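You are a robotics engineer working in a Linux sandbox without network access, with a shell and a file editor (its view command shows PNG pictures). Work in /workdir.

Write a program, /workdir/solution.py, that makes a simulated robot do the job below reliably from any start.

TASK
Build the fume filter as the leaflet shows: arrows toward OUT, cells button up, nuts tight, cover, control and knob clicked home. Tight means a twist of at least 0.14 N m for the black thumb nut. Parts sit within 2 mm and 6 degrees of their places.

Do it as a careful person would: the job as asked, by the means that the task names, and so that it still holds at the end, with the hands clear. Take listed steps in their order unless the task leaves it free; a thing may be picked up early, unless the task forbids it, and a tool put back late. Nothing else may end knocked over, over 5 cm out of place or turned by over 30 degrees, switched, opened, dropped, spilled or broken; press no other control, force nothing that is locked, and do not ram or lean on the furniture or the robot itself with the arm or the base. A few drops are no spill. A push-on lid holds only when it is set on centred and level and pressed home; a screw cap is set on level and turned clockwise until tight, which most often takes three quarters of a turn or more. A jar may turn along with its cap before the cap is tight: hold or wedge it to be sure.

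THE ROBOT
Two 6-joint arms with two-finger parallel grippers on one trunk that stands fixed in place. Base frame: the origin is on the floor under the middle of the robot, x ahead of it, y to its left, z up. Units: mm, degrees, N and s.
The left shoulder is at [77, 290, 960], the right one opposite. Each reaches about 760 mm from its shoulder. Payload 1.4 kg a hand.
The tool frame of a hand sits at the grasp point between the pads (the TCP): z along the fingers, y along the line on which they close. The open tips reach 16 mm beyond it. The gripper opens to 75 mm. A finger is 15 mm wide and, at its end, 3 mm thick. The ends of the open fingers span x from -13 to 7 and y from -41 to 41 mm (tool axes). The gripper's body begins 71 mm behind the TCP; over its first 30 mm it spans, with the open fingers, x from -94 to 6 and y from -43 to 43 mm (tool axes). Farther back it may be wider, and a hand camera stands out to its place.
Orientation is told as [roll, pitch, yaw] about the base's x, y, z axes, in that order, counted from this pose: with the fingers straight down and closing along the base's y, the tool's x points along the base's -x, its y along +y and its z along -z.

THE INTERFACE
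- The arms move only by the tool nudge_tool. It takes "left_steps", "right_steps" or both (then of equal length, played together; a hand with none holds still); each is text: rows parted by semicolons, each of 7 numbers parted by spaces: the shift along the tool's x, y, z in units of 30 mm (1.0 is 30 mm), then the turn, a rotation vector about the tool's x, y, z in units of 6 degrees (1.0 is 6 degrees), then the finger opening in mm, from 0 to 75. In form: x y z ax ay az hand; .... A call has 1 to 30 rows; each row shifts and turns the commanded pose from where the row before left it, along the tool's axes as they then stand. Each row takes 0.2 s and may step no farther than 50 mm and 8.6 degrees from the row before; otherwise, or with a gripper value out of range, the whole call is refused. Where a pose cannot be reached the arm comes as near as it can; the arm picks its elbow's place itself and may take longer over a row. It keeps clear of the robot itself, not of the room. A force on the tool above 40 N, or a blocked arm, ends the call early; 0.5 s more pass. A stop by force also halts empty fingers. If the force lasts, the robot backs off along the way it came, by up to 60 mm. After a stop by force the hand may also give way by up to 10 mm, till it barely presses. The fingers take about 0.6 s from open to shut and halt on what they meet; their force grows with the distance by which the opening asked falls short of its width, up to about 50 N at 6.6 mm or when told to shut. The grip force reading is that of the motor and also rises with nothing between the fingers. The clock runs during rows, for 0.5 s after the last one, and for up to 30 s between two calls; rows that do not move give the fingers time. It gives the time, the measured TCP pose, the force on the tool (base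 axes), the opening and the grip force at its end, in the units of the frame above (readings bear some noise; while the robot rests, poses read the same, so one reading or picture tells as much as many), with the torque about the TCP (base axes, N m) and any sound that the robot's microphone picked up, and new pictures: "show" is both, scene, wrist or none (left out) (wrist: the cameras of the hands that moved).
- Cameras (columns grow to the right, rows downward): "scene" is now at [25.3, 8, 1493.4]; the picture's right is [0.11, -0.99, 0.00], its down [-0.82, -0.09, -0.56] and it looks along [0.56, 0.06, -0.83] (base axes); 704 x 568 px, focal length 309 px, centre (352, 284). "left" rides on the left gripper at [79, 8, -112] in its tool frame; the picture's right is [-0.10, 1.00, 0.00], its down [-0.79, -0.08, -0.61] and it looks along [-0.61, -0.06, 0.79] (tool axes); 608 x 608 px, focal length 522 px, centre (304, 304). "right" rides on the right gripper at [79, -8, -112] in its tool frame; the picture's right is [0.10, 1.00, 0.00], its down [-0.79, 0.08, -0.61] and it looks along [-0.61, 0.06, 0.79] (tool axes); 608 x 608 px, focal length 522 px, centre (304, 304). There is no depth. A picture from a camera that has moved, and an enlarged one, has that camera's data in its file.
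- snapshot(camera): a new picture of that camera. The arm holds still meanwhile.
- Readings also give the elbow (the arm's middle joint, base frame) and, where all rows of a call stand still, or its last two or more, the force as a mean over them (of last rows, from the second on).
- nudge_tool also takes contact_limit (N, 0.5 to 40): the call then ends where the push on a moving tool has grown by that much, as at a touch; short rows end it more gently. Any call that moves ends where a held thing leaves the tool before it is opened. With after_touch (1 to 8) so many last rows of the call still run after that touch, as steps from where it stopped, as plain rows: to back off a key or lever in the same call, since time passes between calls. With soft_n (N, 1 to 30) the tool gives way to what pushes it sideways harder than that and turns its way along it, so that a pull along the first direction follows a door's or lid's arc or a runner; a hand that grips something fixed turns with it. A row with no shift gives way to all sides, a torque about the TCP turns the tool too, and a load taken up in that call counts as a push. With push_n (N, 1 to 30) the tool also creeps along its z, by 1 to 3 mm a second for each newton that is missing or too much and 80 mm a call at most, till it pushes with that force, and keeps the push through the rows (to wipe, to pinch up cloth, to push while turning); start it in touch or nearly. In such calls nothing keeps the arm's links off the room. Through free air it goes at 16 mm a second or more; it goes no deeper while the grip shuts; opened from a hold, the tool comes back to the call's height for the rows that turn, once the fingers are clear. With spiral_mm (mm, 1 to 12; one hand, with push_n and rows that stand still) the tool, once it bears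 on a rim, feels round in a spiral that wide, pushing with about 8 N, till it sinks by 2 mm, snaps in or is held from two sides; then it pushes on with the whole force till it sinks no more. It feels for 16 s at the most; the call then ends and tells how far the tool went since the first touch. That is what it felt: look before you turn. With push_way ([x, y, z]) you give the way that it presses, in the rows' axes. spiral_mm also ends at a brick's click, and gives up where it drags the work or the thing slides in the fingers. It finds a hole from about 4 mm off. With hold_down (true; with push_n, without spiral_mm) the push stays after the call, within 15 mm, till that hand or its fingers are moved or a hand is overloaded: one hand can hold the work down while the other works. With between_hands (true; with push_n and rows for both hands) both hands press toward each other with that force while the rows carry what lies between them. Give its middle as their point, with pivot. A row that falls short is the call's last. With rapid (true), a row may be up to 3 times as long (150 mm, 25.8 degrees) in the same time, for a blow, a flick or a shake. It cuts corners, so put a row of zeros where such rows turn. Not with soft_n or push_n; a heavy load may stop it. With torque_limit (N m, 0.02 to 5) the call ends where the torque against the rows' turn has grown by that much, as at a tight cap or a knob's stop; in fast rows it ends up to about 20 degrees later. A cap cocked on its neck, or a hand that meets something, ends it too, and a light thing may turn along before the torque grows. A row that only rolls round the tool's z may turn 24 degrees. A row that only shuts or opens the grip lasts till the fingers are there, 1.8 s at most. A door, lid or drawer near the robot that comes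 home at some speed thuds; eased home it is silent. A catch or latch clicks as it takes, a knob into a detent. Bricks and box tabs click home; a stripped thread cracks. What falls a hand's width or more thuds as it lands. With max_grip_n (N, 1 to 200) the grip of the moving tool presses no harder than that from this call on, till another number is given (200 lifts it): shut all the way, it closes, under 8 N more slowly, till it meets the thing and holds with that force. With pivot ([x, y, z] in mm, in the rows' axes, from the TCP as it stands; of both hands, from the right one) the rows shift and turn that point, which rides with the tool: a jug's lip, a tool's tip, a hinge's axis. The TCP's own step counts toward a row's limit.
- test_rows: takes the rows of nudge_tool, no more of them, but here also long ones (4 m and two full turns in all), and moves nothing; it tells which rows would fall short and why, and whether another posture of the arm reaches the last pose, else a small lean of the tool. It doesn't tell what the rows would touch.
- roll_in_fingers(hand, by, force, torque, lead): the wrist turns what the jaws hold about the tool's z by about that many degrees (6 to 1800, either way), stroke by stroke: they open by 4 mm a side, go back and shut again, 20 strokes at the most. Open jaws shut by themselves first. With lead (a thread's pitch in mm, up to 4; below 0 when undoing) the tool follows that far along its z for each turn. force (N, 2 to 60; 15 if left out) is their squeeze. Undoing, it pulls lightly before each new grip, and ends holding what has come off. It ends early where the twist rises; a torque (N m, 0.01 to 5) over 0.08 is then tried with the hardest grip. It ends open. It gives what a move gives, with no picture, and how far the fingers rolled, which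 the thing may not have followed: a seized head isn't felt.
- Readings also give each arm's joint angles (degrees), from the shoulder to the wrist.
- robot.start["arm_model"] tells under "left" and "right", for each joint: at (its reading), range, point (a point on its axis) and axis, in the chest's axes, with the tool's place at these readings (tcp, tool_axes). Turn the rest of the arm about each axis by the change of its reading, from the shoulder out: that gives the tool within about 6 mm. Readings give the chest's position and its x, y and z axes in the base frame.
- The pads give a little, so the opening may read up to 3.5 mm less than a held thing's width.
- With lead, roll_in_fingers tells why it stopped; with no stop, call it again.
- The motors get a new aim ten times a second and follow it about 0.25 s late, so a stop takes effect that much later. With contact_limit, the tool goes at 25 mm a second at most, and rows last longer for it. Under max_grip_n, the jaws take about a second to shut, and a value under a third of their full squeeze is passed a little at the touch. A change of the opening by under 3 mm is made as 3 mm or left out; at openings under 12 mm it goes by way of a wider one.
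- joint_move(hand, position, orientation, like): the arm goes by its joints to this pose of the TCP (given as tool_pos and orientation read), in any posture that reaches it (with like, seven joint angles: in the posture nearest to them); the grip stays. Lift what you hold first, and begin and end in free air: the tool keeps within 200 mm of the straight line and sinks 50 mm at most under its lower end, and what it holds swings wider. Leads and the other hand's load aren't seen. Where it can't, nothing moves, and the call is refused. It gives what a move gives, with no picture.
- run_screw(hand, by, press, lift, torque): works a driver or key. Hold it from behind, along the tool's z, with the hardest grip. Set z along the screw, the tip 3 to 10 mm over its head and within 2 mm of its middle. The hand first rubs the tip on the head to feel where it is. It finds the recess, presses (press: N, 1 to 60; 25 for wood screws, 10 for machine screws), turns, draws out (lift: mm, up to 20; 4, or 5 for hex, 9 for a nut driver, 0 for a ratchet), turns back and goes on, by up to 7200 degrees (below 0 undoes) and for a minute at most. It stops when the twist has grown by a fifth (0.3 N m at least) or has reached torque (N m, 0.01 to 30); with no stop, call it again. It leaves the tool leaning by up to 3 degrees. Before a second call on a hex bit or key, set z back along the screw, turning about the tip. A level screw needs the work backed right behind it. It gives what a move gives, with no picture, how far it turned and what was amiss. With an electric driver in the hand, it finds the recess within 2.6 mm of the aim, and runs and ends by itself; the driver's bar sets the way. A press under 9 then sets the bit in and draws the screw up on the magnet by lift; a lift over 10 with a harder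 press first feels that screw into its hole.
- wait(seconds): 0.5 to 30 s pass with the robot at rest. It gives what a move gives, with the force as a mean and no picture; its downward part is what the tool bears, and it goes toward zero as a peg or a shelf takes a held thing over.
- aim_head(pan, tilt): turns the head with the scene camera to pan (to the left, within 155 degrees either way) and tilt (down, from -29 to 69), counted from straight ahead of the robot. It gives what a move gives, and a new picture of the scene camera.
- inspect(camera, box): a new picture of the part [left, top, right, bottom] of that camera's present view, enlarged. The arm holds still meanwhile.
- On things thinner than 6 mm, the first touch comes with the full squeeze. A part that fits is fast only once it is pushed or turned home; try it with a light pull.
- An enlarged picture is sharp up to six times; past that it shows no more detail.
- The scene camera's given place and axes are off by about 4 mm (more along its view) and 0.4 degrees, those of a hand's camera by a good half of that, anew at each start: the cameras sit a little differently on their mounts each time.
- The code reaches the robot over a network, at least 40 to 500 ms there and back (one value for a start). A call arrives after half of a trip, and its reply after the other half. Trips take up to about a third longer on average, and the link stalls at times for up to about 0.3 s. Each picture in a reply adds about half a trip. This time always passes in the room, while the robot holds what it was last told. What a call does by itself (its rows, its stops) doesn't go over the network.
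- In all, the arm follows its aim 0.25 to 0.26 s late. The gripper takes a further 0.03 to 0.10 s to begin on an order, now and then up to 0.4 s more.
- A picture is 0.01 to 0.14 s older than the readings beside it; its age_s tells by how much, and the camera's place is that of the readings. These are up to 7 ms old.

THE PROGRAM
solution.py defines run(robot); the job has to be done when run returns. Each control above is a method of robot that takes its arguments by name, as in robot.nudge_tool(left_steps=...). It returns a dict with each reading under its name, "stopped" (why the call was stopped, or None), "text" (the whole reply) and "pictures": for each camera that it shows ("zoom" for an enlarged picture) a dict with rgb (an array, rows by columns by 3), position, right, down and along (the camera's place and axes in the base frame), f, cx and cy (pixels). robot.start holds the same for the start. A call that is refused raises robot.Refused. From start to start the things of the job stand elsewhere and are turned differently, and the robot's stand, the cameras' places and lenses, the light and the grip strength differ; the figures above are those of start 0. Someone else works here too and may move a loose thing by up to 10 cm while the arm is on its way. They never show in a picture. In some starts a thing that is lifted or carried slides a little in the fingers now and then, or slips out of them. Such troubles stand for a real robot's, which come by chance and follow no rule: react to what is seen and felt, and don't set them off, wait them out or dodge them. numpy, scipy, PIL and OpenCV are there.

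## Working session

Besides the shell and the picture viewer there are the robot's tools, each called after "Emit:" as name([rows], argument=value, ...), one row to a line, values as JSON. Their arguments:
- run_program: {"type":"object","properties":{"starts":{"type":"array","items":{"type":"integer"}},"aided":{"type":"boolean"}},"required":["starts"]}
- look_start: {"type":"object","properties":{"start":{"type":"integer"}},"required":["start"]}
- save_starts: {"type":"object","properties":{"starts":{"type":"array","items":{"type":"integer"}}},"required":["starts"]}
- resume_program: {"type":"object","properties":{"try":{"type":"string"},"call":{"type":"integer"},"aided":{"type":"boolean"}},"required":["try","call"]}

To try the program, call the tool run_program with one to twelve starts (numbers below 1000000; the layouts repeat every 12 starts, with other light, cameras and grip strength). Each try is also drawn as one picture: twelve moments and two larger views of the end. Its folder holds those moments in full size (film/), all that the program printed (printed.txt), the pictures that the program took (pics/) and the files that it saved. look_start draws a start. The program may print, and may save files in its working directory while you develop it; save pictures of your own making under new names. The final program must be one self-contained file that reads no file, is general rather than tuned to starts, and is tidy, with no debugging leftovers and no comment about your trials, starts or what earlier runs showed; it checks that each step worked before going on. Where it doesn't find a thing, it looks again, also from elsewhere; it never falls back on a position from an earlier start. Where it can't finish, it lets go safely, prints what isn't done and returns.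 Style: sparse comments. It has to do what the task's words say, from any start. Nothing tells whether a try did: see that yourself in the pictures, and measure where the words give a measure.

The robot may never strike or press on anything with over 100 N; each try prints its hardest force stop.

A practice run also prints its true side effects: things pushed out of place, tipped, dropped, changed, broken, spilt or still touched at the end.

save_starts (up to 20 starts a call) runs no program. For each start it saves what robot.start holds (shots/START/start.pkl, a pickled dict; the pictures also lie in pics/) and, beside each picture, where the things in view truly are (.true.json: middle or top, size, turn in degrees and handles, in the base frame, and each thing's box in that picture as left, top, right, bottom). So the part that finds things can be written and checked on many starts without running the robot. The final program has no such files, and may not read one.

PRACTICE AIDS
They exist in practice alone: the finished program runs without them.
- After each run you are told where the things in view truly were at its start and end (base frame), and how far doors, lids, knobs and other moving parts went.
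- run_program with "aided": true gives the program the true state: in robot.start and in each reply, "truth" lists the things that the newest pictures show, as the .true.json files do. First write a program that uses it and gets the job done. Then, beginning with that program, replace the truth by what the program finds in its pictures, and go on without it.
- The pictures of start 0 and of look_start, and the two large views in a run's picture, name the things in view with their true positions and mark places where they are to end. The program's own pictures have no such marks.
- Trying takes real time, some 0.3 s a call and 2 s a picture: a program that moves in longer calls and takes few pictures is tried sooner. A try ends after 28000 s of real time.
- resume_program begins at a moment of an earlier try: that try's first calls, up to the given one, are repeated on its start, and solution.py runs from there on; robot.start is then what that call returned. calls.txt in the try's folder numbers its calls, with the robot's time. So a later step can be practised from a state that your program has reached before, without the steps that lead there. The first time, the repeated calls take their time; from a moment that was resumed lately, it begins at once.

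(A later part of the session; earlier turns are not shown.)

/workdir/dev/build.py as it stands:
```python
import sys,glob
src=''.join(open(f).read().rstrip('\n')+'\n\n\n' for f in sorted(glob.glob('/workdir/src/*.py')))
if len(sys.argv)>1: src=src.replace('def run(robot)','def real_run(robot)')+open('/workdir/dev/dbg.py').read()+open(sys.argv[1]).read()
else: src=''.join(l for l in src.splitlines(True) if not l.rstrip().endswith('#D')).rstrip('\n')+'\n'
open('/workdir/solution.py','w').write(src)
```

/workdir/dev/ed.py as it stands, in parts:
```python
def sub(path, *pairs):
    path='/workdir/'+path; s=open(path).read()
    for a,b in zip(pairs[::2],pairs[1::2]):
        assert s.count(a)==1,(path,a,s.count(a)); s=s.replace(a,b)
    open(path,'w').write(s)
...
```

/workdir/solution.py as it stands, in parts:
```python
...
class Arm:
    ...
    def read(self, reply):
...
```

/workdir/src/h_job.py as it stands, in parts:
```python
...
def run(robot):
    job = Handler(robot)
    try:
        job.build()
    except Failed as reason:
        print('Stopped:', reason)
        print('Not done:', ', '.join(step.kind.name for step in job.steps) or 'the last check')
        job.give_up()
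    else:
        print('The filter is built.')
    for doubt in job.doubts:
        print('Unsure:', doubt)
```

Emit:
run_program(starts=[146,147,148,150,152,153], aided=true)

```text
start 146: the program ran to its end; ended at 2532 s after 1408 calls; force stops 0; side effects: none; picture: runs/046_start146/film.png
truly, at the start (base frame, mm): filter base middle [559.0, 47.0, 780.0], turned -99.0 degrees; dust filter middle [570.0, 190.0, 765.0], turned -121.0 degrees; pleated filter middle [601.0, 322.0, 765.0], turned -121.0 degrees; carbon cartridge middle [391.0, 270.0, 765.0], turned -58.0 degrees; carbon cartridge middle [669.0, 209.0, 765.0], turned -75.0 degrees; filter fan middle [560.0, 258.0, 765.0], turned -56.0 degrees; filter grille middle [650.0, 163.0, 765.0], turned -103.0 degrees; filter hood middle [621.0, -162.0, 764.0], turned -96.0 degrees; damper ring middle [520.0, -99.0, 744.0], turned -92.0 degrees; battery cell middle [386.0, 54.0, 758.0], turned -75.0 degrees; damper ring middle [517.0, -172.0, 744.0], turned -114.0 degrees; battery cell middle [401.0, 99.0, 758.0], turned -72.0 degrees; black thumb nut middle [643.0, -320.0, 747.0], turned -113.0 degrees; black thumb nut middle [553.0, -314.0, 747.0], turned -124.0 degrees; cell cover middle [444.0, -223.0, 752.0], turned -106.0 degrees; speed control middle [435.0, -79.0, 755.0], turned -82.0 degrees
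truly, at the end (base frame, mm): filter base middle [420.0, -70.0, 780.0], turned -135.0 degrees; filter grille middle [468.0, -35.0, 771.0], turned -135.0 degrees; dust filter middle [458.0, -46.0, 771.0], turned -135.0 degrees; pleated filter middle [443.0, -61.0, 771.0], turned -135.0 degrees; carbon cartridge middle [427.0, -78.0, 771.0], turned -134.0 degrees; carbon cartridge middle [413.0, -91.0, 771.0], turned -134.0 degrees; filter grille middle [385.0, -120.0, 771.0], turned -135.0 degrees; filter hood middle [428.0, -77.0, 790.0], turned -135.0 degrees; damper ring middle [458.0, -107.0, 805.0], turned -120.0 degrees; battery cell middle [406.0, -17.0, 764.0], turned -80.0 degrees; damper ring middle [397.0, -48.0, 805.0], turned -33.0 degrees; battery cell middle [425.0, 2.0, 764.0], turned -10.0 degrees; black thumb nut middle [397.0, -48.0, 815.0], turned -88.0 degrees; black thumb nut middle [457.0, -107.0, 815.0], turned -143.0 degrees; cell cover middle [416.0, -7.0, 773.0], turned -135.0 degrees; speed control middle [356.0, -69.0, 761.0], turned 46.0 degrees
The filter is built.

start 147: the program ran to its end; ended at 2272 s after 1432 calls; force stops 0; side effects: none; picture: runs/046_start147/film.png
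truly, at the start (base frame, mm): filter base middle [559.0, 22.0, 780.0], turned -64.0 degrees; dust filter middle [396.0, 207.0, 765.0], turned -102.0 degrees; pleated filter middle [535.0, 356.0, 765.0], turned -61.0 degrees; carbon cartridge middle [422.0, 258.0, 765.0], turned -95.0 degrees; carbon cartridge middle [679.0, 191.0, 765.0], turned -82.0 degrees; filter fan middle [601.0, 259.0, 765.0], turned -109.0 degrees; filter grille middle [677.0, 147.0, 765.0], turned -93.0 degrees; filter hood middle [720.0, -197.0, 764.0], turned -88.0 degrees; damper ring middle [392.0, -28.0, 744.0], turned -102.0 degrees; battery cell middle [395.0, 90.0, 758.0], turned -117.0 degrees; damper ring middle [516.0, -122.0, 744.0], turned -72.0 degrees; battery cell middle [518.0, 213.0, 758.0], turned -92.0 degrees; black thumb nut middle [572.0, -217.0, 747.0], turned -71.0 degrees; black thumb nut middle [463.0, -362.0, 747.0], turned -62.0 degrees; cell cover middle [395.0, -299.0, 752.0], turned -47.0 degrees; speed control middle [386.0, -143.0, 755.0], turned -104.0 degrees
truly, at the end (base frame, mm): filter base middle [427.0, -65.0, 780.0], turned -134.0 degrees; filter grille middle [393.0, -115.0, 771.0], turned -134.0 degrees; filter hood middle [435.0, -73.0, 790.0], turned -135.0 degrees; damper ring middle [465.0, -102.0, 805.0], turned -57.0 degrees; damper ring middle [405.0, -43.0, 805.0], turned -60.0 degrees; black thumb nut middle [404.0, -43.0, 815.0], turned -135.0 degrees; black thumb nut middle [464.0, -102.0, 815.0], turned 18.0 degrees; cell cover middle [423.0, -2.0, 773.0], turned 46.0 degrees; speed control middle [364.0, -64.0, 761.0], turned 45.0 degrees; speed knob middle [364.0, -64.0, 774.0], turned -34.0 degrees; scrap tray middle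 [605.0, 600.0, 754.0], turned -90.0 degrees
The filter is built.

start 148: the program ran to its end; ended at 2293 s after 1343 calls; force stops 0; side effects: none; picture: runs/046_start148/film.png
truly, at the start (base frame, mm): filter base middle [594.0, 56.0, 780.0], turned -97.0 degrees; filter grille middle [531.0, 347.0, 765.0], turned -98.0 degrees; dust filter middle [450.0, 196.0, 765.0], turned -66.0 degrees; pleated filter middle [496.0, 443.0, 765.0], turned -59.0 degrees; carbon cartridge middle [459.0, 316.0, 765.0], turned -94.0 degrees; carbon cartridge middle [561.0, 201.0, 765.0], turned -118.0 degrees; filter fan middle [676.0, 247.0, 765.0], turned -85.0 degrees; filter grille middle [606.0, 326.0, 765.0], turned -72.0 degrees; filter hood middle [646.0, -138.0, 764.0], turned -64.0 degrees; damper ring middle [485.0, -123.0, 744.0], turned -105.0 degrees; battery cell middle [368.0, 94.0, 758.0], turned -114.0 degrees; damper ring middle [527.0, -125.0, 744.0], turned -98.0 degrees; battery cell middle [475.0, 134.0, 758.0], turned -121.0 degrees; black thumb nut middle [571.0, -297.0, 747.0], turned -91.0 degrees; cell cover middle [451.0, -276.0, 752.0], turned -88.0 degrees; speed control middle [395.0, -107.0, 755.0], turned -129.0 degrees
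truly, at the end (base frame, mm): filter base middle [427.0, -62.0, 780.0], turned -136.0 degrees; filter grille middle [476.0, -28.0, 771.0], turned -136.0 degrees; dust filter middle [466.0, -38.0, 771.0], turned -136.0 degrees; pleated filter middle [450.0, -53.0, 771.0], turned -136.0 degrees; carbon cartridge middle [434.0, -70.0, 771.0], turned -136.0 degrees; carbon cartridge middle [420.0, -83.0, 771.0], turned -136.0 degrees; filter fan middle [405.0, -98.0, 771.0], turned -136.0 degrees; filter grille middle [392.0, -111.0, 771.0], turned -136.0 degrees; filter hood middle [435.0, -70.0, 790.0], turned -135.0 degrees; damper ring middle [463.0, -100.0, 805.0], turned 135.0 degrees; battery cell middle [415.0, -8.0, 764.0], turned -32.0 degrees; damper ring middle [405.0, -40.0, 805.0], turned -58.0 degrees; battery cell middle [434.0, 10.0, 764.0], turned -82.0 degrees; black thumb nut middle [463.0, -100.0, 815.0], turned -52.0 degrees; black thumb nut middle [405.0, -39.0, 815.0], turned -158.0 degrees; cell cover middle [424.0, 1.0, 773.0], turned -136.0 degrees
The filter is built.

start 150: the program ran to its end; ended at 2905 s after 1631 calls; force stops 0; side effects: none; picture: runs/046_start150/film.png
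truly, at the start (base frame, mm): filter base middle [605.0, 55.0, 780.0], turned -97.0 degrees; filter grille middle [474.0, 361.0, 765.0], turned -69.0 degrees; dust filter middle [490.0, 116.0, 765.0], turned -81.0 degrees; pleated filter middle [577.0, 353.0, 765.0], turned -107.0 degrees; carbon cartridge middle [419.0, 252.0, 765.0], turned -88.0 degrees; carbon cartridge middle [686.0, 193.0, 765.0], turned -65.0 degrees; filter fan middle [543.0, 296.0, 765.0], turned -81.0 degrees; filter grille middle [692.0, 268.0, 765.0], turned -114.0 degrees; filter hood middle [725.0, -200.0, 764.0], turned -87.0 degrees; damper ring middle [615.0, -113.0, 744.0], turned -72.0 degrees; battery cell middle [533.0, 222.0, 758.0], turned -82.0 degrees; battery cell middle [419.0, 142.0, 758.0], turned -97.0 degrees; black thumb nut middle [562.0, -154.0, 747.0], turned -104.0 degrees; black thumb nut middle [467.0, -368.0, 747.0], turned -62.0 degrees; cell cover middle [381.0, -202.0, 752.0], turned -65.0 degrees; speed control middle [388.0, -121.0, 755.0], turned -90.0 degrees
truly, at the end (base frame, mm): filter base middle [422.0, -56.0, 780.0], turned -136.0 degrees; filter grille middle [472.0, -22.0, 771.0], turned -136.0 degrees; dust filter middle [461.0, -32.0, 771.0], turned -136.0 degrees; pleated filter middle [445.0, -47.0, 771.0], turned -136.0 degrees; carbon cartridge middle [428.0, -63.0, 771.0], turned -136.0 degrees; carbon cartridge middle [415.0, -76.0, 771.0], turned -136.0 degrees; filter fan middle [400.0, -91.0, 771.0], turned -136.0 degrees; filter grille middle [386.0, -104.0, 771.0], turned -137.0 degrees; filter hood middle [430.0, -63.0, 790.0], turned -137.0 degrees; damper ring middle [400.0, -33.0, 805.0], turned -13.0 degrees; battery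 cell middle [429.0, 17.0, 764.0], turned -55.0 degrees; damper ring middle [459.0, -94.0, 805.0], turned -70.0 degrees; battery cell middle [411.0, -1.0, 764.0], turned -49.0 degrees; black thumb nut middle [400.0, -33.0, 815.0], turned 21.0 degrees; black thumb nut middle [458.0, -93.0, 815.0], turned 23.0 degrees; cell cover middle [420.0, 7.0, 773.0], turned 44.0 degrees
The filter is built.

start 152: the program ran to its end; ended at 2003 s after 1232 calls; force stops 0; side effects: none; picture: runs/046_start152/film.png
truly, at the start (base frame, mm): filter base middle [502.0, 67.0, 780.0], turned -98.0 degrees; filter grille middle [362.0, 351.0, 765.0], turned -51.0 degrees; dust filter middle [332.0, 238.0, 765.0], turned -62.0 degrees; pleated filter middle [605.0, 395.0, 765.0], turned -79.0 degrees; carbon cartridge middle [505.0, 213.0, 765.0], turned -87.0 degrees; filter fan middle [614.0, 251.0, 765.0], turned -101.0 degrees; filter grille middle [572.0, 209.0, 765.0], turned -77.0 degrees; filter hood middle [606.0, -205.0, 764.0], turned -94.0 degrees; damper ring middle [526.0, -82.0, 744.0], turned -90.0 degrees; battery cell middle [317.0, 124.0, 758.0], turned -82.0 degrees; damper ring middle [433.0, -47.0, 744.0], turned -118.0 degrees; battery cell middle [405.0, 212.0, 758.0], turned -67.0 degrees; black thumb nut middle [514.0, -193.0, 747.0], turned -96.0 degrees; black thumb nut middle [473.0, -312.0, 747.0], turned -67.0 degrees; cell cover middle [340.0, -194.0, 752.0], turned -84.0 degrees; speed control middle [418.0, -172.0, 755.0], turned -116.0 degrees
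truly, at the end (base frame, mm): filter base middle [389.0, -52.0, 780.0], turned -134.0 degrees; filter grille middle [355.0, -102.0, 771.0], turned -134.0 degrees; dust filter middle [427.0, -28.0, 771.0], turned -134.0 degrees; pleated filter middle [412.0, -43.0, 771.0], turned -134.0 degrees; carbon cartridge middle [383.0, -74.0, 771.0], turned -134.0 degrees; carbon cartridge middle [396.0, -60.0, 771.0], turned -135.0 degrees; filter fan middle [368.0, -89.0, 771.0], turned -135.0 degrees; filter grille middle [438.0, -17.0, 771.0], turned -134.0 degrees; filter hood middle [396.0, -61.0, 790.0], turned -134.0 degrees; damper ring middle [367.0, -30.0, 805.0], turned -95.0 degrees; battery cell middle [394.0, 19.0, 764.0], turned -25.0 degrees; damper ring middle [427.0, -89.0, 805.0], turned -124.0 degrees; battery cell middle [376.0, 2.0, 764.0], turned -22.0 degrees; black thumb nut middle [366.0, -30.0, 815.0], turned -114.0 degrees; black thumb nut middle [426.0, -89.0, 815.0], turned -46.0 degrees; cell cover middle [385.0, 10.0, 773.0], turned -134.0 degrees
The filter is built.

start 153: the program ran to its end; ended at 2314 s after 1434 calls; force stops 0; side effects: none; picture: runs/046_start153/film.png
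truly, at the start (base frame, mm): filter base middle [564.0, -13.0, 780.0], turned -79.0 degrees; filter grille middle [572.0, 229.0, 765.0], turned -93.0 degrees; dust filter middle [529.0, 110.0, 765.0], turned -122.0 degrees; pleated filter middle [559.0, 384.0, 765.0], turned -127.0 degrees; carbon cartridge middle [503.0, 275.0, 765.0], turned -57.0 degrees; carbon cartridge middle [638.0, 205.0, 765.0], turned -102.0 degrees; filter fan middle [595.0, 285.0, 765.0], turned -65.0 degrees; filter grille middle [604.0, 135.0, 765.0], turned -75.0 degrees; filter hood middle [672.0, -253.0, 764.0], turned -104.0 degrees; damper ring middle [457.0, -102.0, 744.0], turned -85.0 degrees; battery cell middle [498.0, 163.0, 758.0], turned -64.0 degrees; damper ring middle [501.0, -153.0, 744.0], turned -73.0 degrees; battery cell middle [377.0, -43.0, 758.0], turned -95.0 degrees; black thumb nut middle [575.0, -185.0, 747.0], turned -97.0 degrees; black thumb nut middle [570.0, -286.0, 747.0], turned -112.0 degrees; cell cover middle [477.0, -301.0, 752.0], turned -74.0 degrees
truly, at the end (base frame, mm): filter base middle [419.0, -55.0, 780.0], turned -135.0 degrees; filter grille middle [468.0, -20.0, 771.0], turned -135.0 degrees; dust filter middle [457.0, -30.0, 771.0], turned -135.0 degrees; pleated filter middle [442.0, -46.0, 771.0], turned -135.0 degrees; carbon cartridge middle [425.0, -62.0, 771.0], turned -135.0 degrees; carbon cartridge middle [412.0, -76.0, 771.0], turned -135.0 degrees; filter grille middle [384.0, -104.0, 771.0], turned -135.0 degrees; filter hood middle [427.0, -62.0, 790.0], turned -135.0 degrees; damper ring middle [457.0, -92.0, 805.0], turned -42.0 degrees; battery cell middle [424.0, 17.0, 764.0], turned -59.0 degrees; damper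 ring middle [397.0, -33.0, 805.0], turned 31.0 degrees; battery cell middle [406.0, -2.0, 764.0], turned -49.0 degrees; black thumb nut middle [396.0, -33.0, 815.0], turned -164.0 degrees; black thumb nut middle [456.0, -92.0, 815.0], turned -131.0 degrees; cell cover middle [415.0, 8.0, 773.0], turned 45.0 degrees; speed control middle [355.0, -54.0, 761.0], turned 45.0 degrees
The filter is built.
```

```bash
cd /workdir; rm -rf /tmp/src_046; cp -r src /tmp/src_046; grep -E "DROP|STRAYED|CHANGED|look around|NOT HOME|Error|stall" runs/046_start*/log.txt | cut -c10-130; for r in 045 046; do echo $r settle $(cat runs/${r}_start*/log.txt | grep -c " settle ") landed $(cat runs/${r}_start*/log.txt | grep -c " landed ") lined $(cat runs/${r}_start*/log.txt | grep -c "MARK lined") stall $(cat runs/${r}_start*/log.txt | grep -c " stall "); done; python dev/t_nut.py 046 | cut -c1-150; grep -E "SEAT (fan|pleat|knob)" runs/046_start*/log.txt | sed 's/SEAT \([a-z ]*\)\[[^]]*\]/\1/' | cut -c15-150
```

```text
start146/log.txt: 187   328    stall [ 0.7 -1.1 20.3 -0.5 -0.4  0.4] [-0.2  2.   1.7 -2.  -0.6 -0.7] [2.2, -2.03, 9.84]
start146/log.txt: 493   884    stall [-0.8 -0.2 13.7 -0.7  0.2  0. ] [-0.2  2.3  1.  -2.2 -0.7 -0.5] [-0.18, -0.03, 7.3]
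start146/log.txt: 801  1448 CHANGED the thumb nut is not where it was
start147/log.txt: 449   678    stall [-0.2 -1.5 16.8  0.1 -0.6 -1. ] [-0.2  2.1  1.3 -1.8 -0.5 -0.3] [1.74, -1.76, 7.74]
start147/log.txt: 776  1219    stall [-0.2 -1.   2.3  0.1 -0.1  0. ] [-0.2  1.7  1.7 -2.3 -0.8 -0.6] [1.72, -1.14, 6.1]
start148/log.txt: 209   357    stall [ 0.5 -0.3 18.7 -0.1  0.1 -0.4] [-0.1  2.   1.  -1.7 -0.2 -0.4] [-0.88, 0.07, 6.02]
start148/log.txt:1321  2245    stall [ 0.4 -0.   5.5 -0.1 -0.1 -0.2] [-0.2  2.9  1.4 -3.1 -0.5 -0.6] [-0.24, 0.9, 10.96]
start150/log.txt: 341   593    stall [ 1.2  0.5 18.3 -0.1 -0.1 -0.2] [-0.   2.1  2.3 -3.1 -0.5 -0.4] [0.15, -0.55, 8.68]
start150/log.txt: 545   965    stall [-0.   0.1 17.  -0.1 -0.1 -0.4] [-0.2  2.3  1.2 -2.3 -0.5 -0.2] [0.21, -0.19, 6.59]
start152/log.txt: 121   198    stall [-0.  -0.5 18.7 -0.5 -0.4 -0.1] [-0.1  2.4  0.9 -1.5 -0.6 -0.5] [-0.65, 0.42, 6.98]
start152/log.txt: 345   561    stall [ 0.1 -0.4 17.5 -0.1 -0.  -0.8] [-0.1  1.8  2.4 -2.9 -0.5  0.3] [2.12, -2.51, 8.83]
start152/log.txt:1213  1976    stall [ 0.1  0.   5.7  0.2 -0.  -0. ] [-0.1  3.   1.2 -3.1 -0.4 -0.3] [-1.71, -0.3, 10.45]
start153/log.txt: 248   388    stall [ 0.4 -0.3 18.4  0.1  0.3 -0. ] [-0.   1.7  2.  -2.9 -0.3 -0.5] [-0.93, 0.62, 7.56]
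start153/log.txt: 311   488    stall [-0.3 -0.8 18.7 -0.1 -0.4 -0.1] [-0.2  2.5  1.5 -2.6 -0.7 -0.5] [1.48, -1.45, 10.31]
045 settle 765 landed 440 lined 105 stall 15
046 settle 629 landed 356 lined 102 stall 13
46_start146 grip 52.9 idle 0.06 net 0.14 0.16 0.22 0.26 | rolls 14..1 hand 94 nut 91 base 0
46_start146 grip 52.6 idle 0.06 net 0.16 0.17 0.24 0.26 | rolls 14..1 hand 94 nut 90 base 1
46_start147 grip 45.8 idle 0.07 net 0.15 0.21 0.23 0.31 | rolls 10..-4 hand 99 nut 95 base 0
46_start147 grip 46.1 idle 0.06 net 0.14 0.19 0.21 0.26 | rolls 9..-4 hand 99 nut 95 base 0
46_start148 grip 45.9 idle 0.08 net 0.11 0.14 0.19 0.24 0.27 | rolls 14..-4 hand 99 nut 96 base 0
46_start148 grip 44.7 idle 0.09 net 0.11 0.15 0.20 0.21 0.26 | rolls 14..-4 hand 99 nut 96 base 0
46_start150 grip 54.8 idle 0.07 net 0.18 0.22 0.29 | rolls 14..5 hand 90 nut 87 base 0
46_start150 grip 54.5 idle 0.07 net 0.13 0.18 0.22 0.26 | rolls 14..1 hand 94 nut 92 base 1
46_start152 grip 50.4 idle 0.08 net 0.21 0.29 | rolls 14..10 hand 85 nut 82 base 0
46_start152 grip 49.6 idle 0.07 net 0.16 0.20 0.28 | rolls 14..5 hand 90 nut 86 base 0
46_start153 grip 44.6 idle 0.07 net 0.19 0.21 0.19 0.19 0.29 | rolls 14..-4 hand 99 nut 82 base 0
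46_start153 grip 46.2 idle 0.06 net 0.13 0.19 0.22 0.24 | rolls 10..-4 hand 99 nut 96 base 0
146/log.txt: 337   593 pleated filter  [ 0.1 -0.   0.1 -0.2  0.1  0.3] true [-23.  10.  31.] yaw 0.00 tilt 0 [746.0, 796.0] real 492
146/log.txt: 468   831 fan  [ 0.  -0.   0.  -0.9 -0.   0. ] true [40.7  9.2 31. ] yaw 0.00 tilt 0 [746.0, 796.0] real 692
146/log.txt:1399  2516 knob  [ 0.1 -0.1  1.4  0.   0.1  0. ] real 3136
147/log.txt: 348   525 pleated filter  [-0.  -0.1 -0.1 -0.1 -0.  -0.5] true [-23.  10.  31.] yaw -1.00 tilt 0 [746.0, 796.0] real 446
147/log.txt: 504   764 fan  [-0.3  0.   0.3 -0.2 -0.5 -0.2] true [40.   9.9 31. ] yaw 0.00 tilt 0 [746.0, 796.0] real 655
147/log.txt:1423  2258 knob  [0.  0.1 0.7 0.3 0.3 0. ] real 3011
148/log.txt: 292   499 pleated filter  [ 0.2  0.2 10.7 -1.9  0.2  0. ] true [-22.4  11.7  38. ] yaw 0.00 tilt 5 [751.0, 805.0] real 418
148/log.txt: 314   534 pleated filter  [ 0.1 -0.1  0.3 -0.   0.4 -0.2] true [-22.5  10.3  31. ] yaw 0.00 tilt 0 [746.0, 796.0] real 443
148/log.txt: 462   780 fan  [-0.1  0.  -0.5 -0.3 -0.2  0.1] true [40.5  9.9 31. ] yaw 0.00 tilt 0 [746.0, 796.0] real 642
148/log.txt:1334  2278 knob  [ 0.2 -0.   1.2  0.1  0.1  0. ] real 3081
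150/log.txt: 415   732 pleated filter  [ 0.1 -0.1  0.1 -0.4  0.1 -0.1] true [-22.5  10.3  31. ] yaw 0.00 tilt 0 [746.0, 796.0] real 622
150/log.txt: 610  1098 fan  [-0.2 -0.  -0.4 -0.2 -0.4 -0.3] true [40.5  9.9 31. ] yaw 0.00 tilt 0 [746.0, 796.0] real 930
150/log.txt:1622  2889 knob  [ 0.1 -0.   0.8  0.1  0.1  0. ] real 3224
152/log.txt: 252   407 pleated filter  [ 0.1 -0.   0.1 -0.3  0.1 -0.1] true [-22.5  10.3  31. ] yaw 0.00 tilt 0 [746.0, 796.0] real 341
152/log.txt: 386   626 fan  [ 0.1 -0.   0.1 -0.3  0.2 -0.2] true [40.5  9.9 31. ] yaw 0.00 tilt 0 [746.0, 796.0] real 541
152/log.txt:1223  1991 knob  [ 0.1 -0.1  1.4 -0.   0.  -0. ] real 2736
153/log.txt: 384   610 pleated filter  [-0.1 -0.1  0.  -0.4 -0.2 -0.3] true [-23.3   9.2  31. ] yaw 0.00 tilt 0 [746.0, 796.0] real 535
153/log.txt: 511   813 fan  [-0.1 -0.  -0.2 -0.7 -0.1 -0.1] true [40.3  9.2 31. ] yaw 0.00 tilt 0 [746.0, 796.0] real 709
153/log.txt:1425  2300 knob  [ 0.1 -0.   1.   0.2  0.3 -0. ] real 2978
```

View /workdir/runs/046_start150/film.png

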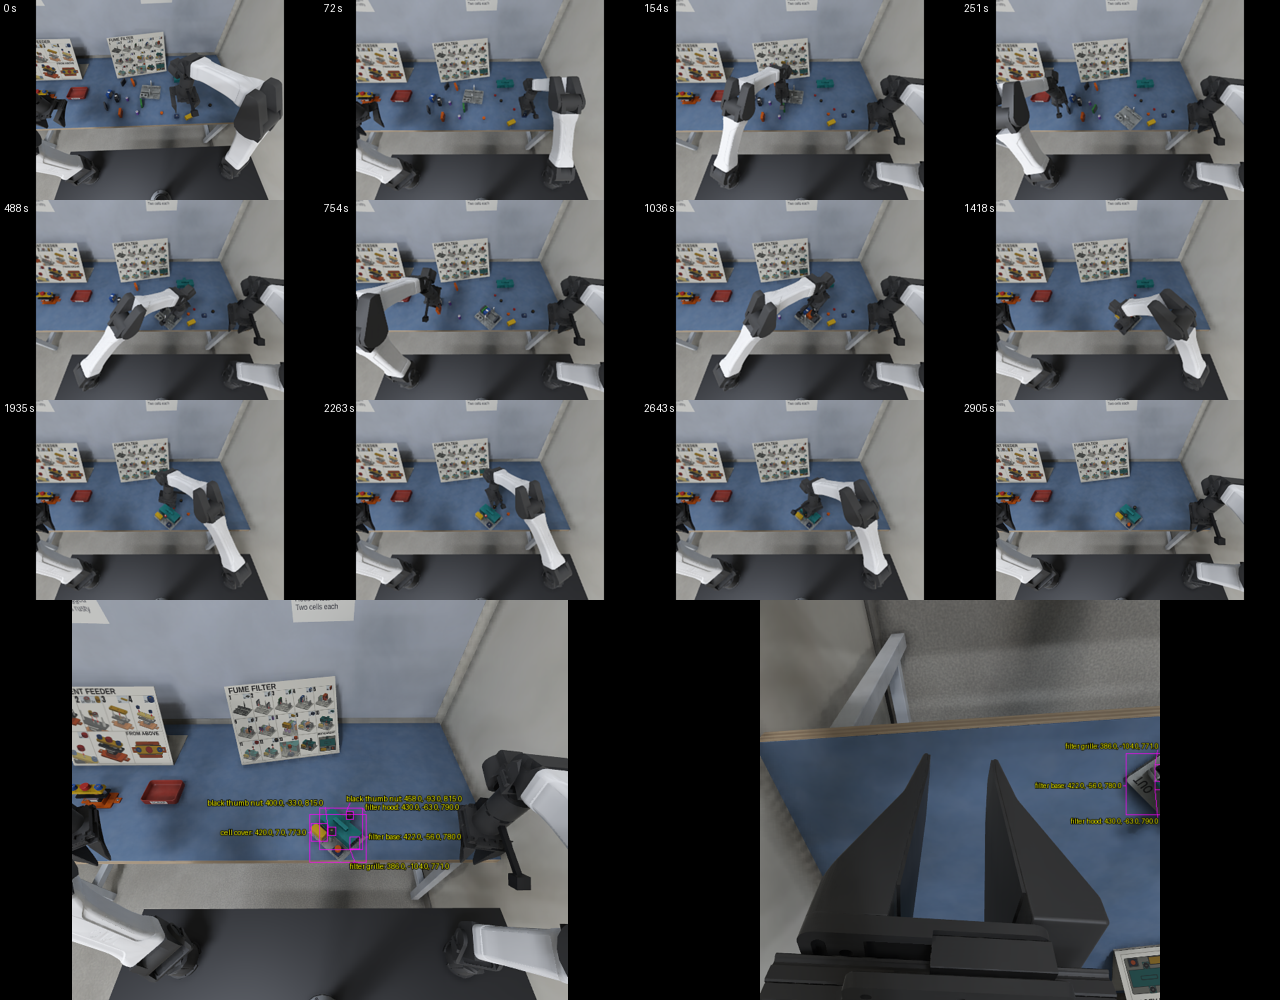

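```bash
cd /workdir && python dev/build.py && cat > /tmp/lint.py <<'E'
import ast,re,builtins,collections
s=open('/workdir/solution.py').read(); t=ast.parse(s)
print('lines',s.count('\n'),'long',[i+1 for i,l in enumerate(s.split('\n')) if len(l)>120], 'dbg' in s, 'truth' in s, 'traceback' in s, 'open(' in s, '#D' in s)
loads=collections.Counter(n.id for n in ast.walk(t) if isinstance(n,ast.Name) and isinstance(n.ctx,ast.Load))
attrs=collections.Counter(n.attr for n in ast.walk(t) if isinstance(n,ast.Attribute) and isinstance(n.ctx,ast.Load))
stores={n.id for n in ast.walk(t) if isinstance(n,ast.Name) and isinstance(n.ctx,ast.Store)}
defs={n.name for n in ast.walk(t) if isinstance(n,(ast.FunctionDef,ast.ClassDef))}
args={a.arg for n in ast.walk(t) if isinstance(n,ast.arguments) for a in n.args+n.kwonlyargs+[x for x in (n.vararg,n.kwarg) if x]}
imps={(a.asname or a.name).split('.')[0] for n in ast.walk(t) if isinstance(n,(ast.Import,ast.ImportFrom)) for a in n.names}
exc={n.name for n in ast.walk(t) if isinstance(n,ast.ExceptHandler) and n.name}
print('unused defs',[d for d in defs if not loads[d] and not attrs[d] and not d.startswith('__')])
print('unused names',[d for d in stores|imps|exc if not loads[d]])
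print('undefined',[d for d in loads if d not in stores|defs|args|imps|exc and not hasattr(builtins,d)])
print('attrs never read',{n.attr for n in ast.walk(t) if isinstance(n,ast.Attribute) and isinstance(n.ctx,ast.Store)}-set(attrs))
for f in ast.walk(t):
    if isinstance(f,ast.FunctionDef):
        L={n.id for n in ast.walk(f) if isinstance(n,ast.Name) and isinstance(n.ctx,ast.Load)}
        S={n.id for n in ast.walk(f) if isinstance(n,ast.Name) and isinstance(n.ctx,ast.Store)}|{a.arg for a in f.args.args}
        if u:=S-L-{'_','self'}: print('unused local',f.name,u)
print([ (i+1,l) for i,l in enumerate(s.split('\n')) if l!=l.rstrip()][:3], len(re.findall(r'\n\n\n\n',s)))
E
python /tmp/lint.py; sed -n 1,210p solution.py
```

```text
lines 1994 long [] False False False False False
unused defs ['run']
unused names ['_']
undefined []
attrs never read set()
[] 0
"""Builds the fume filter: finds the parts by colour and outline, brings the base within
reach, and sets each part in by the hand cameras, checking every step."""
import itertools
from types import SimpleNamespace

import cv2
import numpy as np
from scipy.linalg import block_diag
from scipy.spatial import ConvexHull
from scipy.spatial.transform import Rotation

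DEG = np.pi / 180
UP = np.array([0.0, 0.0, 1.0])
norm = np.linalg.norm


class Changed(Exception):
    """Things are not where they were thought to be."""


class Failed(Exception):
    """The job cannot be finished."""


# ---------------------------------------------------------------- frames

def frame(R=None, p=(0, 0, 0)):
    T = np.eye(4)
    if R is not None:
        T[:3, :3] = R
    T[:3, 3] = p
    return T


def shift(x, y, z):
    return frame(p=(x, y, z))


def turn(axis, degrees):
    i, j = (axis + 1) % 3, (axis + 2) % 3
    T = np.eye(4)
    T[i, i] = T[j, j] = np.cos(degrees * DEG)
    T[j, i] = np.sin(degrees * DEG)
    T[i, j] = -T[j, i]
    return T


def inv(T):
    return frame(T[:3, :3].T, -T[:3, :3].T @ T[:3, 3])


def apply(T, P):
    return np.asarray(P, float) @ T[:3, :3].T + T[:3, 3]


def moved(T, x):
    """T shifted by x[:3] and turned about its own origin by x[3:] (degrees, outer axes)."""
    return frame(cv2.Rodrigues(np.asarray(x[3:], float) * DEG)[0] @ T[:3, :3], T[:3, 3] + x[:3])


def offset(A, B):
    """The x with moved(A, x) == B."""
    return np.r_[B[:3, 3] - A[:3, 3], Rotation.from_matrix(B[:3, :3] @ A[:3, :3].T).as_rotvec() / DEG]


def raised(T, h):
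    return shift(0, 0, h) @ T


def levelled(T):
    """T turned by the least that makes one of its axes upright."""
    k = abs(T[2, :3]).argmax()
    up = T[:3, k] * np.sign(T[2, k])
    axis = np.cross(up, UP)
    return moved(T, np.r_[0, 0, 0, axis * angle(up, UP) / (norm(axis) + 1e-12)])


def leans(T):
    return abs(T[2, :3]).max() < np.cos(3 * DEG)


def angle(a, b):
    return np.arccos(np.clip(a @ b / (norm(a) * norm(b)), -1, 1)) / DEG


def bearing(v):
    return np.arctan2(v[1], v[0]) / DEG


def wrap(a, period=360):
    return (a + period / 2) % period - period / 2


# ---------------------------------------------------------------- shapes

class Solid:
    """A convex piece. Its edge samples are rows of point, tangent, two face normals, sharpness."""

    def __init__(self, points, crease=0.5, step=2.5):
        hull = ConvexHull(points)
        eq = hull.equations
        self.corners = hull.points[hull.vertices]
        self.planes = np.unique(eq.round(5), axis=0)
        self.mid = (self.corners.min(0) + self.corners.max(0)) / 2
        self.radius = norm(self.corners - self.mid, axis=1).max()
        rows = [np.zeros((0, 13))]
        for i, k in itertools.product(range(len(eq)), range(3)):
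            j = hull.neighbors[i, k]
            fold = eq[i, :3] @ eq[j, :3]
            if j > i and fold < 0.9999:
                a, b = hull.points[np.delete(hull.simplices[i], k)]
                if norm(b - a) > 1.45 or fold < 0.95 and norm(b - a) > 0.5:
                    rows.append(stroke(a, b, eq[i, :3], eq[j, :3], fold < crease, step))
        self.edges = np.vstack(rows)


def stroke(a, b, n1=UP, n2=UP, sharp=True, step=2.5):
    a, b = np.array(a, float), np.array(b, float)
    n = max(1, round(norm(b - a) / step))
    rest = np.r_[(b - a) / norm(b - a), n1, n2, sharp]
    return np.c_[a + np.outer((np.arange(n) + 0.5) / n, b - a), np.tile(rest, (n, 1))]


def outline(points):
    return np.vstack([stroke(a, b) for a, b in zip(points, np.roll(points, 1, 0))])


def circle(r, z, x=0, y=0, n=32):
    a = np.arange(n) * 2 * np.pi / n
    return np.c_[x + 1.003 * r * np.cos(a), y + 1.003 * r * np.sin(a), np.full(n, z)]


def rect(w, d, z, x=0, y=0, r=0):
    arc = np.linspace(0, 90, 4 if r > 2 else 2 if r else 1)
    return np.array([(x + sx * (w / 2 - r) + r * np.cos((a + 90 * k) * DEG),
                      y + sy * (d / 2 - r) + r * np.sin((a + 90 * k) * DEG), z)
                     for k, (sx, sy) in enumerate(((1, 1), (-1, 1), (-1, -1), (1, -1))) for a in arc])


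def block(w, d, z0, z1, x=0, y=0, top=0, foot=0, r=0, **kw):
    levels = ((z0, foot), (z0 + foot, 0), (z1 - top, 0), (z1, top))
    return Solid(np.vstack([rect(w - 2 * c, d - 2 * c, z, x, y, max(r - c, 0)) for z, c in levels]), **kw)


def drum(r, z0, z1, x=0, y=0, top=0, foot=0, n=32, **kw):
    levels = ((z0, foot), (z0 + foot, 0), (z1 - top, 0), (z1, top))
    return Solid(np.vstack([circle(r - c, z, x, y, n) for z, c in levels]), **kw)


class Shape:
    def __init__(self, solids, marks=()):
        self.solids = solids
        self.edges = np.vstack([s.edges for s in solids] + list(marks))
        self.corners = np.vstack([s.corners for s in solids])
        self.low, self.high = self.corners.min(0), self.corners.max(0)
        self.mid = (self.low + self.high) / 2
        self.radius = norm(self.corners - self.mid, axis=1).max()

    def hides(self, eye, P, grow):
        """Which of the points P lie behind the shape, swollen by grow, as seen from eye."""
        d = P - eye
        length = norm(d, axis=1)
        out = np.zeros(len(P), bool)

        def passing(piece, among):
            c = piece.mid - eye
            t = np.clip(d[among] @ c / length[among], 0, length[among])
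            return among[c @ c - 2 * t * (d[among] @ c) / length[among] + t * t < (piece.radius + abs(grow)) ** 2]

        near = passing(self, np.arange(len(P)))
        for s in self.solids if len(near) else ():
            k = passing(s, near)
            rate = d[k] @ s.planes[:, :3].T
            t = (grow - s.planes[:, :3] @ eye - s.planes[:, 3]) / np.where(abs(rate) < 1e-9, 1e-9, rate)
            enter = np.where(rate <= -1e-9, t, 0).max(1)
            leave = np.where(rate > -1e-9, t, 1).min(1)
            out[k] |= enter < np.minimum(leave, 1)
        return out

    def distance(self, P, within=25.0):
        """A lower bound of each point's distance from the shape, cut off at within."""
        out = np.full(len(P), within)
        near = np.flatnonzero(((P > self.low - within) & (P < self.high + within)).all(1))
        for s in self.solids if len(near) else ():
            out[near] = np.minimum(out[near], (P[near] @ s.planes[:, :3].T + s.planes[:, 3]).max(1))
        return out


class Node:
    """A frame that rides on its parent: a hand, a finger, a camera or a part."""

    def __init__(self, T, parent=None, shape=None, grow=-0.2):
        self.T, self.parent, self.shape, self.grow = T, parent, shape, grow

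    @property
    def world(self):
        return self.T if self.parent is None else self.parent.world @ self.T

    def chain(self):
        return [self] + (self.parent.chain() if self.parent else [])

    def attach(self, parent):
        self.T = self.world if parent is None else inv(parent.world) @ self.world
        self.parent = parent


# ---------------------------------------------------------------- the kit

CHANNEL, POST, FLOOR, NUT_HOME = 10, 42, 6, 75.2
RIBS = (-66.3, -52.5, -36.7, -8.9, 9.9, 28.7, 52.5, 66.3)
```

```bash
cd /workdir && cat src/g_plan.py
```

```text
# ---------------------------------------------------------------- choosing grips and places

LEANS, STEEP = (0, 10, 20, 30, 36, 41, 45, 49, 53), -0.57
WALL = -460  # the wrists keep left of this, as the bench stands in a corner


class Grasp:
    """T is the hand's pose in the part's frame."""

    def __init__(self, T, width, cost):
        self.T, self.width, self.cost = T, width, cost


def upness(kind, T):
    """1 for a part that stands upright, 0 on its side, -1 on its head."""
    return max((T @ twin)[2, 2] for twin in kind.twins)


def rightings(part):
    """Quarter turns toward upright, each left short by as much as the part will tip by itself."""
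    T, size, turns = levelled(part.world), part.kind.size, []
    k = abs(T[2, :3]).argmax()
    for axis, sign in itertools.product({0, 1, 2} - {k}, (1, -1)):
        if upness(part.kind, T @ turn(axis, 90 * sign)) > upness(part.kind, T) + 0.5:
            short = min(25, 0.45 * bearing((size[3 - k - axis], size[k])))
            turns.append(turn(axis, sign * (90 - short)))
    return turns


def grasps(part):
    """The ways to take a part from above as it lies."""
    kind, axes = part.kind, np.eye(3)
    k = abs(part.world[2, :3]).argmax()
    up = axes[k] * np.sign(part.world[2, k])
    spins = kind is BASE or kind.is_round and k == 2
    middle, half = kind.handle
    ways = [turn(2, a)[:3, 0] for a in range(0, 360, 15)] if spins else [s * a for a in axes for s in (1, -1)]
    bite = kind.bite if k == 2 or kind in PANELS and k == 1 else min(2 * half[k] - 1.5, half[k] + 6, 16)
    for across in (w for w in ways if abs(w @ up) < 0.5):
        along = np.cross(up, across)
        width, length = (2 * half[0], 0) if spins else (2 * abs(across) @ half, abs(along) @ half)
        slides = (0, 0.5, -0.5, 1, -1) if length > 16 else (0,) if upness(kind, part.world) > 0.9 else (0, 1, -1)
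        for lean, sign, slide in itertools.product(LEANS, (1, -1), slides) if width < 62 else ():
            if lean or sign > 0:
                R = frame(np.c_[along, across, -up]) @ turn(1, sign * lean)
                low = (apply(R, [(-6, 0, TIP), (7, 0, TIP)]) @ up).min()
                side = slide * (length - 7 if length > 16 else 2.5) - apply(R, (0, 0, TIP - 5)) @ along
                R[:3, 3] = middle + along * side + up * (half[k] - bite - low)
                yield Grasp(R, width, lean / 12 + abs(slide) + 2 * (k == 2 and width > 40))


def gap(a, b, within=25.0):
    """About how far two placed shapes are apart."""
    T = inv(b.world) @ a.world
    if norm(apply(T, a.shape.mid) - b.shape.mid) > a.shape.radius + b.shape.radius + within:
        return within
    return min(b.shape.distance(apply(T, a.shape.edges[::2, :3]), within).min(),
               a.shape.distance(apply(inv(T), b.shape.edges[::2, :3]), within).min())


def strain(arm, T, lift=40):
    """The cost of a hand's pose that is come down on from lift above; None if it is out of reach."""
    if T[2, 2] > STEEP or apply(T, (-44, 0, -300))[1] < WALL or not within(arm.joints(T, 0), -6):
        return None
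    q, above = arm.joints(T), arm.joints(raised(T, lift))
    if not (within(q) and within(above)):
        return None
    return (q[5] / 70) ** 2 + ((q[4] - 90) / 35) ** 2 + (max(0, 65 - above[2]) / 16) ** 2 + max(0, above[3] - 76) / 5


def cost_of(plan):
    return plan.cost if plan else np.inf


class Planner(Bench):
    def __init__(self, robot):
        super().__init__(robot)
        self.balked = []  # poses of the hand from which a part could not be taken

    def over_clutter(self, arm, T, opening):
        """Whether the hand at T hangs low over things on the table that are not parts."""
        P = np.vstack([apply(n.T, n.shape.edges[::3, :3]) for n in arm.body(T, opening)])
        front = GRID[(self.room > 40).any(1).argmax(), 0, 0]
        return (self.room_at(P[(P[:, 2] < self.level + 60) & (P[:, 0] > front)]) < 10).any()

    def clearance(self, arm, T, opening, parts, within=12.0):
        """The least room round the hand at T. The palm and the camera are given 8 mm more than the fingers."""
        least = within
        for piece, spare in zip(arm.body(T, opening), (0, 0, 8, 8)):
            for part in parts:
                least = min(least, gap(piece, part, within + spare) - spare)
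            if spare:
                least = min(least, apply(piece.T, piece.shape.corners)[:, 2].min() - self.level - spare)
        return least

    def take_cost(self, arm, part, T, grasp):
        """What it costs to take or leave the part at T with this grasp, and the opening to do it with."""
        hand = T @ grasp.T
        cost = strain(arm, hand)
        if cost is None or apply(hand, FINGERS[0].corners)[:, 2].min() < self.level + 0.7:
            return None
        if self.clearance(arm, hand, grasp.width + 12, [Node(T, shape=part.shape)]) < 1:
            return None
        others = [p for p in self.parts if p is not part]
        options = [(min(self.clearance(arm, hand, opening, others), (opening - grasp.width) / 2 + 2), opening)
                   for opening in {min(grasp.width + spare, 75) for spare in (9, 18)}]
        room, opening = max(options)
        if room <= 2.5:
            return None
        cost += 12 * self.over_clutter(arm, hand, opening) + 4 * sum(norm(offset(A, hand)) < 20 for A in self.balked)
        return cost + 14 / room - 1.2, opening

    def seat_cost(self, arm, part, step, grasp):
        """The cheapest of the part's right poses on the base for this grasp: cost, seat, height of letting go."""
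        if part.kind in PANELS and grasp.width > 40:
            return None
        others = [p for p in self.parts if p is not part]
        blind = 3 * (grasp.width > 40)  # held by its length, a part hides its seat from the camera
        spins = range(0, 360, 15) if part.kind.is_round else (0,)
        options = []
        for seat in (step.seat @ turn(2, a) @ twin for a in spins for twin in part.kind.twins):
            hand = self.base.world @ seat @ grasp.T
            if hand[2, 2] < -np.cos(step.lean * DEG) and (cost := strain(arm, hand, step.entry + 30)) is not None:
                options.append((cost + blind, seat, hand))
        best = None
        for cost, seat, hand in sorted(options, key=lambda o: o[0]):
            if best and cost >= best[0]:
                break
            for lift in np.arange(0, step.drop + 0.1, 1.5):
                room = self.clearance(arm, raised(hand, lift), grasp.width + 6, others, 8)
                if room > (4 if 0 < lift < step.drop - 1.5 else 1.4):
                    total = cost + 6 / room - 0.75 * (lift == 0) - 3 * (lift > 0)
                    best = min(best or (np.inf,), (max(total, cost), seat, lift), key=lambda o: o[0])
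                    break
        return best

    def takes(self, part, T):
        """Arms and grasps that reach the part at T, cheapest first by what is quickly told."""
        stand_in = Part(part.kind, T)
        options = [(g.cost + cost, arm, g) for g in grasps(stand_in) for arm in self.arms
                   if (cost := strain(arm, T @ g.T)) is not None]
        return sorted(options, key=lambda o: o[0])

    def direct(self, part, T, step):
        """The best way to bring the part from T to its seat in one grip, or None."""
        best = None
        for rough, arm, grasp in self.takes(part, T):
            if best and rough >= best.cost - 0.5:
                break
            if (take := self.take_cost(arm, part, T, grasp)) and (put := self.seat_cost(arm, part, step, grasp)):
                cost = grasp.cost + take[0] + put[0]
                if best is None or cost < best.cost:
                    best = SimpleNamespace(cost=cost, arm=arm, grasp=grasp, opening=take[1], seat=put[1], lift=put[2])
        return best

    def spots(self, part, avoid=()):
        """Free places on the table near the robot, the best first."""
        P = GRID[::3, ::3].reshape(-1, 2)
        P = np.c_[P, np.full(len(P), self.level + 5)]
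        radius = norm(part.kind.size[:2] if upness(part.kind, part.world) > 0.9 else part.kind.size) / 2
        room = self.room_at(P) - 25
        for other in [p for p in self.parts if p is not part] + list(avoid):
            room = np.minimum(room, other.shape.distance(apply(inv(other.world), P), 150.0))
        room -= radius
        far = np.hypot(P[:, 0] - 60, abs(P[:, 1]) - 300)
        cost = norm(P - part.world[:3, 3], axis=1) / 150 + abs(far - 380) / 60 - np.minimum(room, 45) / 12
        chosen = []
        for k in np.argsort(cost):
            if room[k] > 12 and -370 < P[k, 1] < 480 and all(norm(P[k] - c) > 60 for c in chosen):
                chosen.append(P[k])
        return chosen[:10]

    def places(self, part, avoid=(), turns=(np.eye(4),)):
        """Ranked poses in which the part could lie on the free places, after one of the turns."""
        return [(0.3 * k, resting(part.kind, turn(2, yaw) @ levelled(part.world) @ A, x, y, self.level))
                for k, (x, y, _) in enumerate(self.spots(part, avoid)) for yaw in range(0, 360, 30) for A in turns]

    def detour(self, part, places, onward=lambda T: 2):
        """The best way to set the part down on one of the places. onward: what it costs to go on from there."""
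        later, best, tried = {}, None, 0
        for rough, arm, grasp in self.takes(part, part.world):
            if best and (rough >= best.cost - 2 or tried > 5):
                break
            if all((T @ grasp.T)[2, 2] > STEEP for _, T in places[:4]):
                continue
            if not (take := self.take_cost(arm, part, part.world, grasp)):
                continue
            tried += 1
            options = [(grasp.cost + take[0] + rank + cost, k) for k, (rank, T) in enumerate(places)
                       if (cost := strain(arm, T @ grasp.T)) is not None]
            for cost, k in sorted(options)[:25]:
                if best and cost >= best.cost - 2:
                    break
                T = places[k][1]
                if put := self.take_cost(arm, part, T, grasp):
                    later[k] = later[k] if k in later else onward(T)
                    if (cost := grasp.cost + take[0] + places[k][0] + put[0] + later[k]) < cost_of(best):
                        best = SimpleNamespace(cost=cost, arm=arm, grasp=grasp, opening=take[1], T=T, release=put[1])
        return best

    def staging(self, part, step):
        """The best way to set the part down where it can be seated from."""
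        return self.detour(part, self.places(part), lambda T: cost_of(self.direct(part, T, step)))

    def righting(self, part):
        """The best way to turn a fallen part a quarter toward upright, or else to lay it where that can be done."""
        turns, now = rightings(part), levelled(part.world)
        useful = [g for g in grasps(part) if any((now @ A @ g.T)[2, 2] < STEEP for A in turns)]

        def onward(T):
            options = [(g.cost + cost, arm, g) for g in useful for arm in self.arms
                       if (T @ g.T)[2, 0] < 0 and (cost := strain(arm, T @ g.T)) is not None]
            return next((cost for cost, arm, g in sorted(options, key=lambda o: o[0])[:12]
                         if self.take_cost(arm, part, T, g)), np.inf)

        plan = self.detour(part, self.places(part, turns=turns))
        return plan if cost_of(plan) < 18 else min(plan, self.detour(part, self.places(part), onward), key=cost_of)

    def obstacles(self, part):
        """The fewest loose parts that keep a hand from this one, and the room which that hand needs."""
        fixed = [p for p in self.parts if p not in self.loose() and p is not part]
        options = []
        for rough, arm, grasp in self.takes(part, part.world)[:40]:
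            hand = part.world @ grasp.T
            if self.clearance(arm, hand, grasp.width + 12, fixed) > 3:
                found = [p for p in self.loose() if p is not part
                         and self.clearance(arm, hand, grasp.width + 12, [p]) < 5]
                if found:
                    options.append((rough + 4 * len(found), found, arm.body(hand, grasp.width + 12)))
        return min(options, key=lambda o: o[0])[1:] if options else ([], [])
```

```bash
cd /workdir && python - <<'E'
exec(open('/workdir/dev/ed.py').read())
sub('src/h_job.py',"    except Failed as reason:\n        print('Stopped:', reason)","    except Exception as reason:\n        print('Stopped:', reason)")
E
python dev/build.py && python /tmp/lint.py && tail -16 solution.py && md5sum solution.py && cp solution.py /tmp/final_v1.py
```

```text
lines 1994 long [] False False False False False
unused defs ['run']
unused names ['_']
undefined []
attrs never read set()
[] 0
            except self.mishaps:
                continue


def run(robot):
    job = Handler(robot)
    try:
        job.build()
    except Exception as reason:
        print('Stopped:', reason)
        print('Not done:', ', '.join(step.kind.name for step in job.steps) or 'the last check')
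        job.give_up()
    else:
        print('The filter is built.')
    for doubt in job.doubts:
        print('Unsure:', doubt)
8754005a7468ae58a8f7fd4248edde5c  solution.py
```

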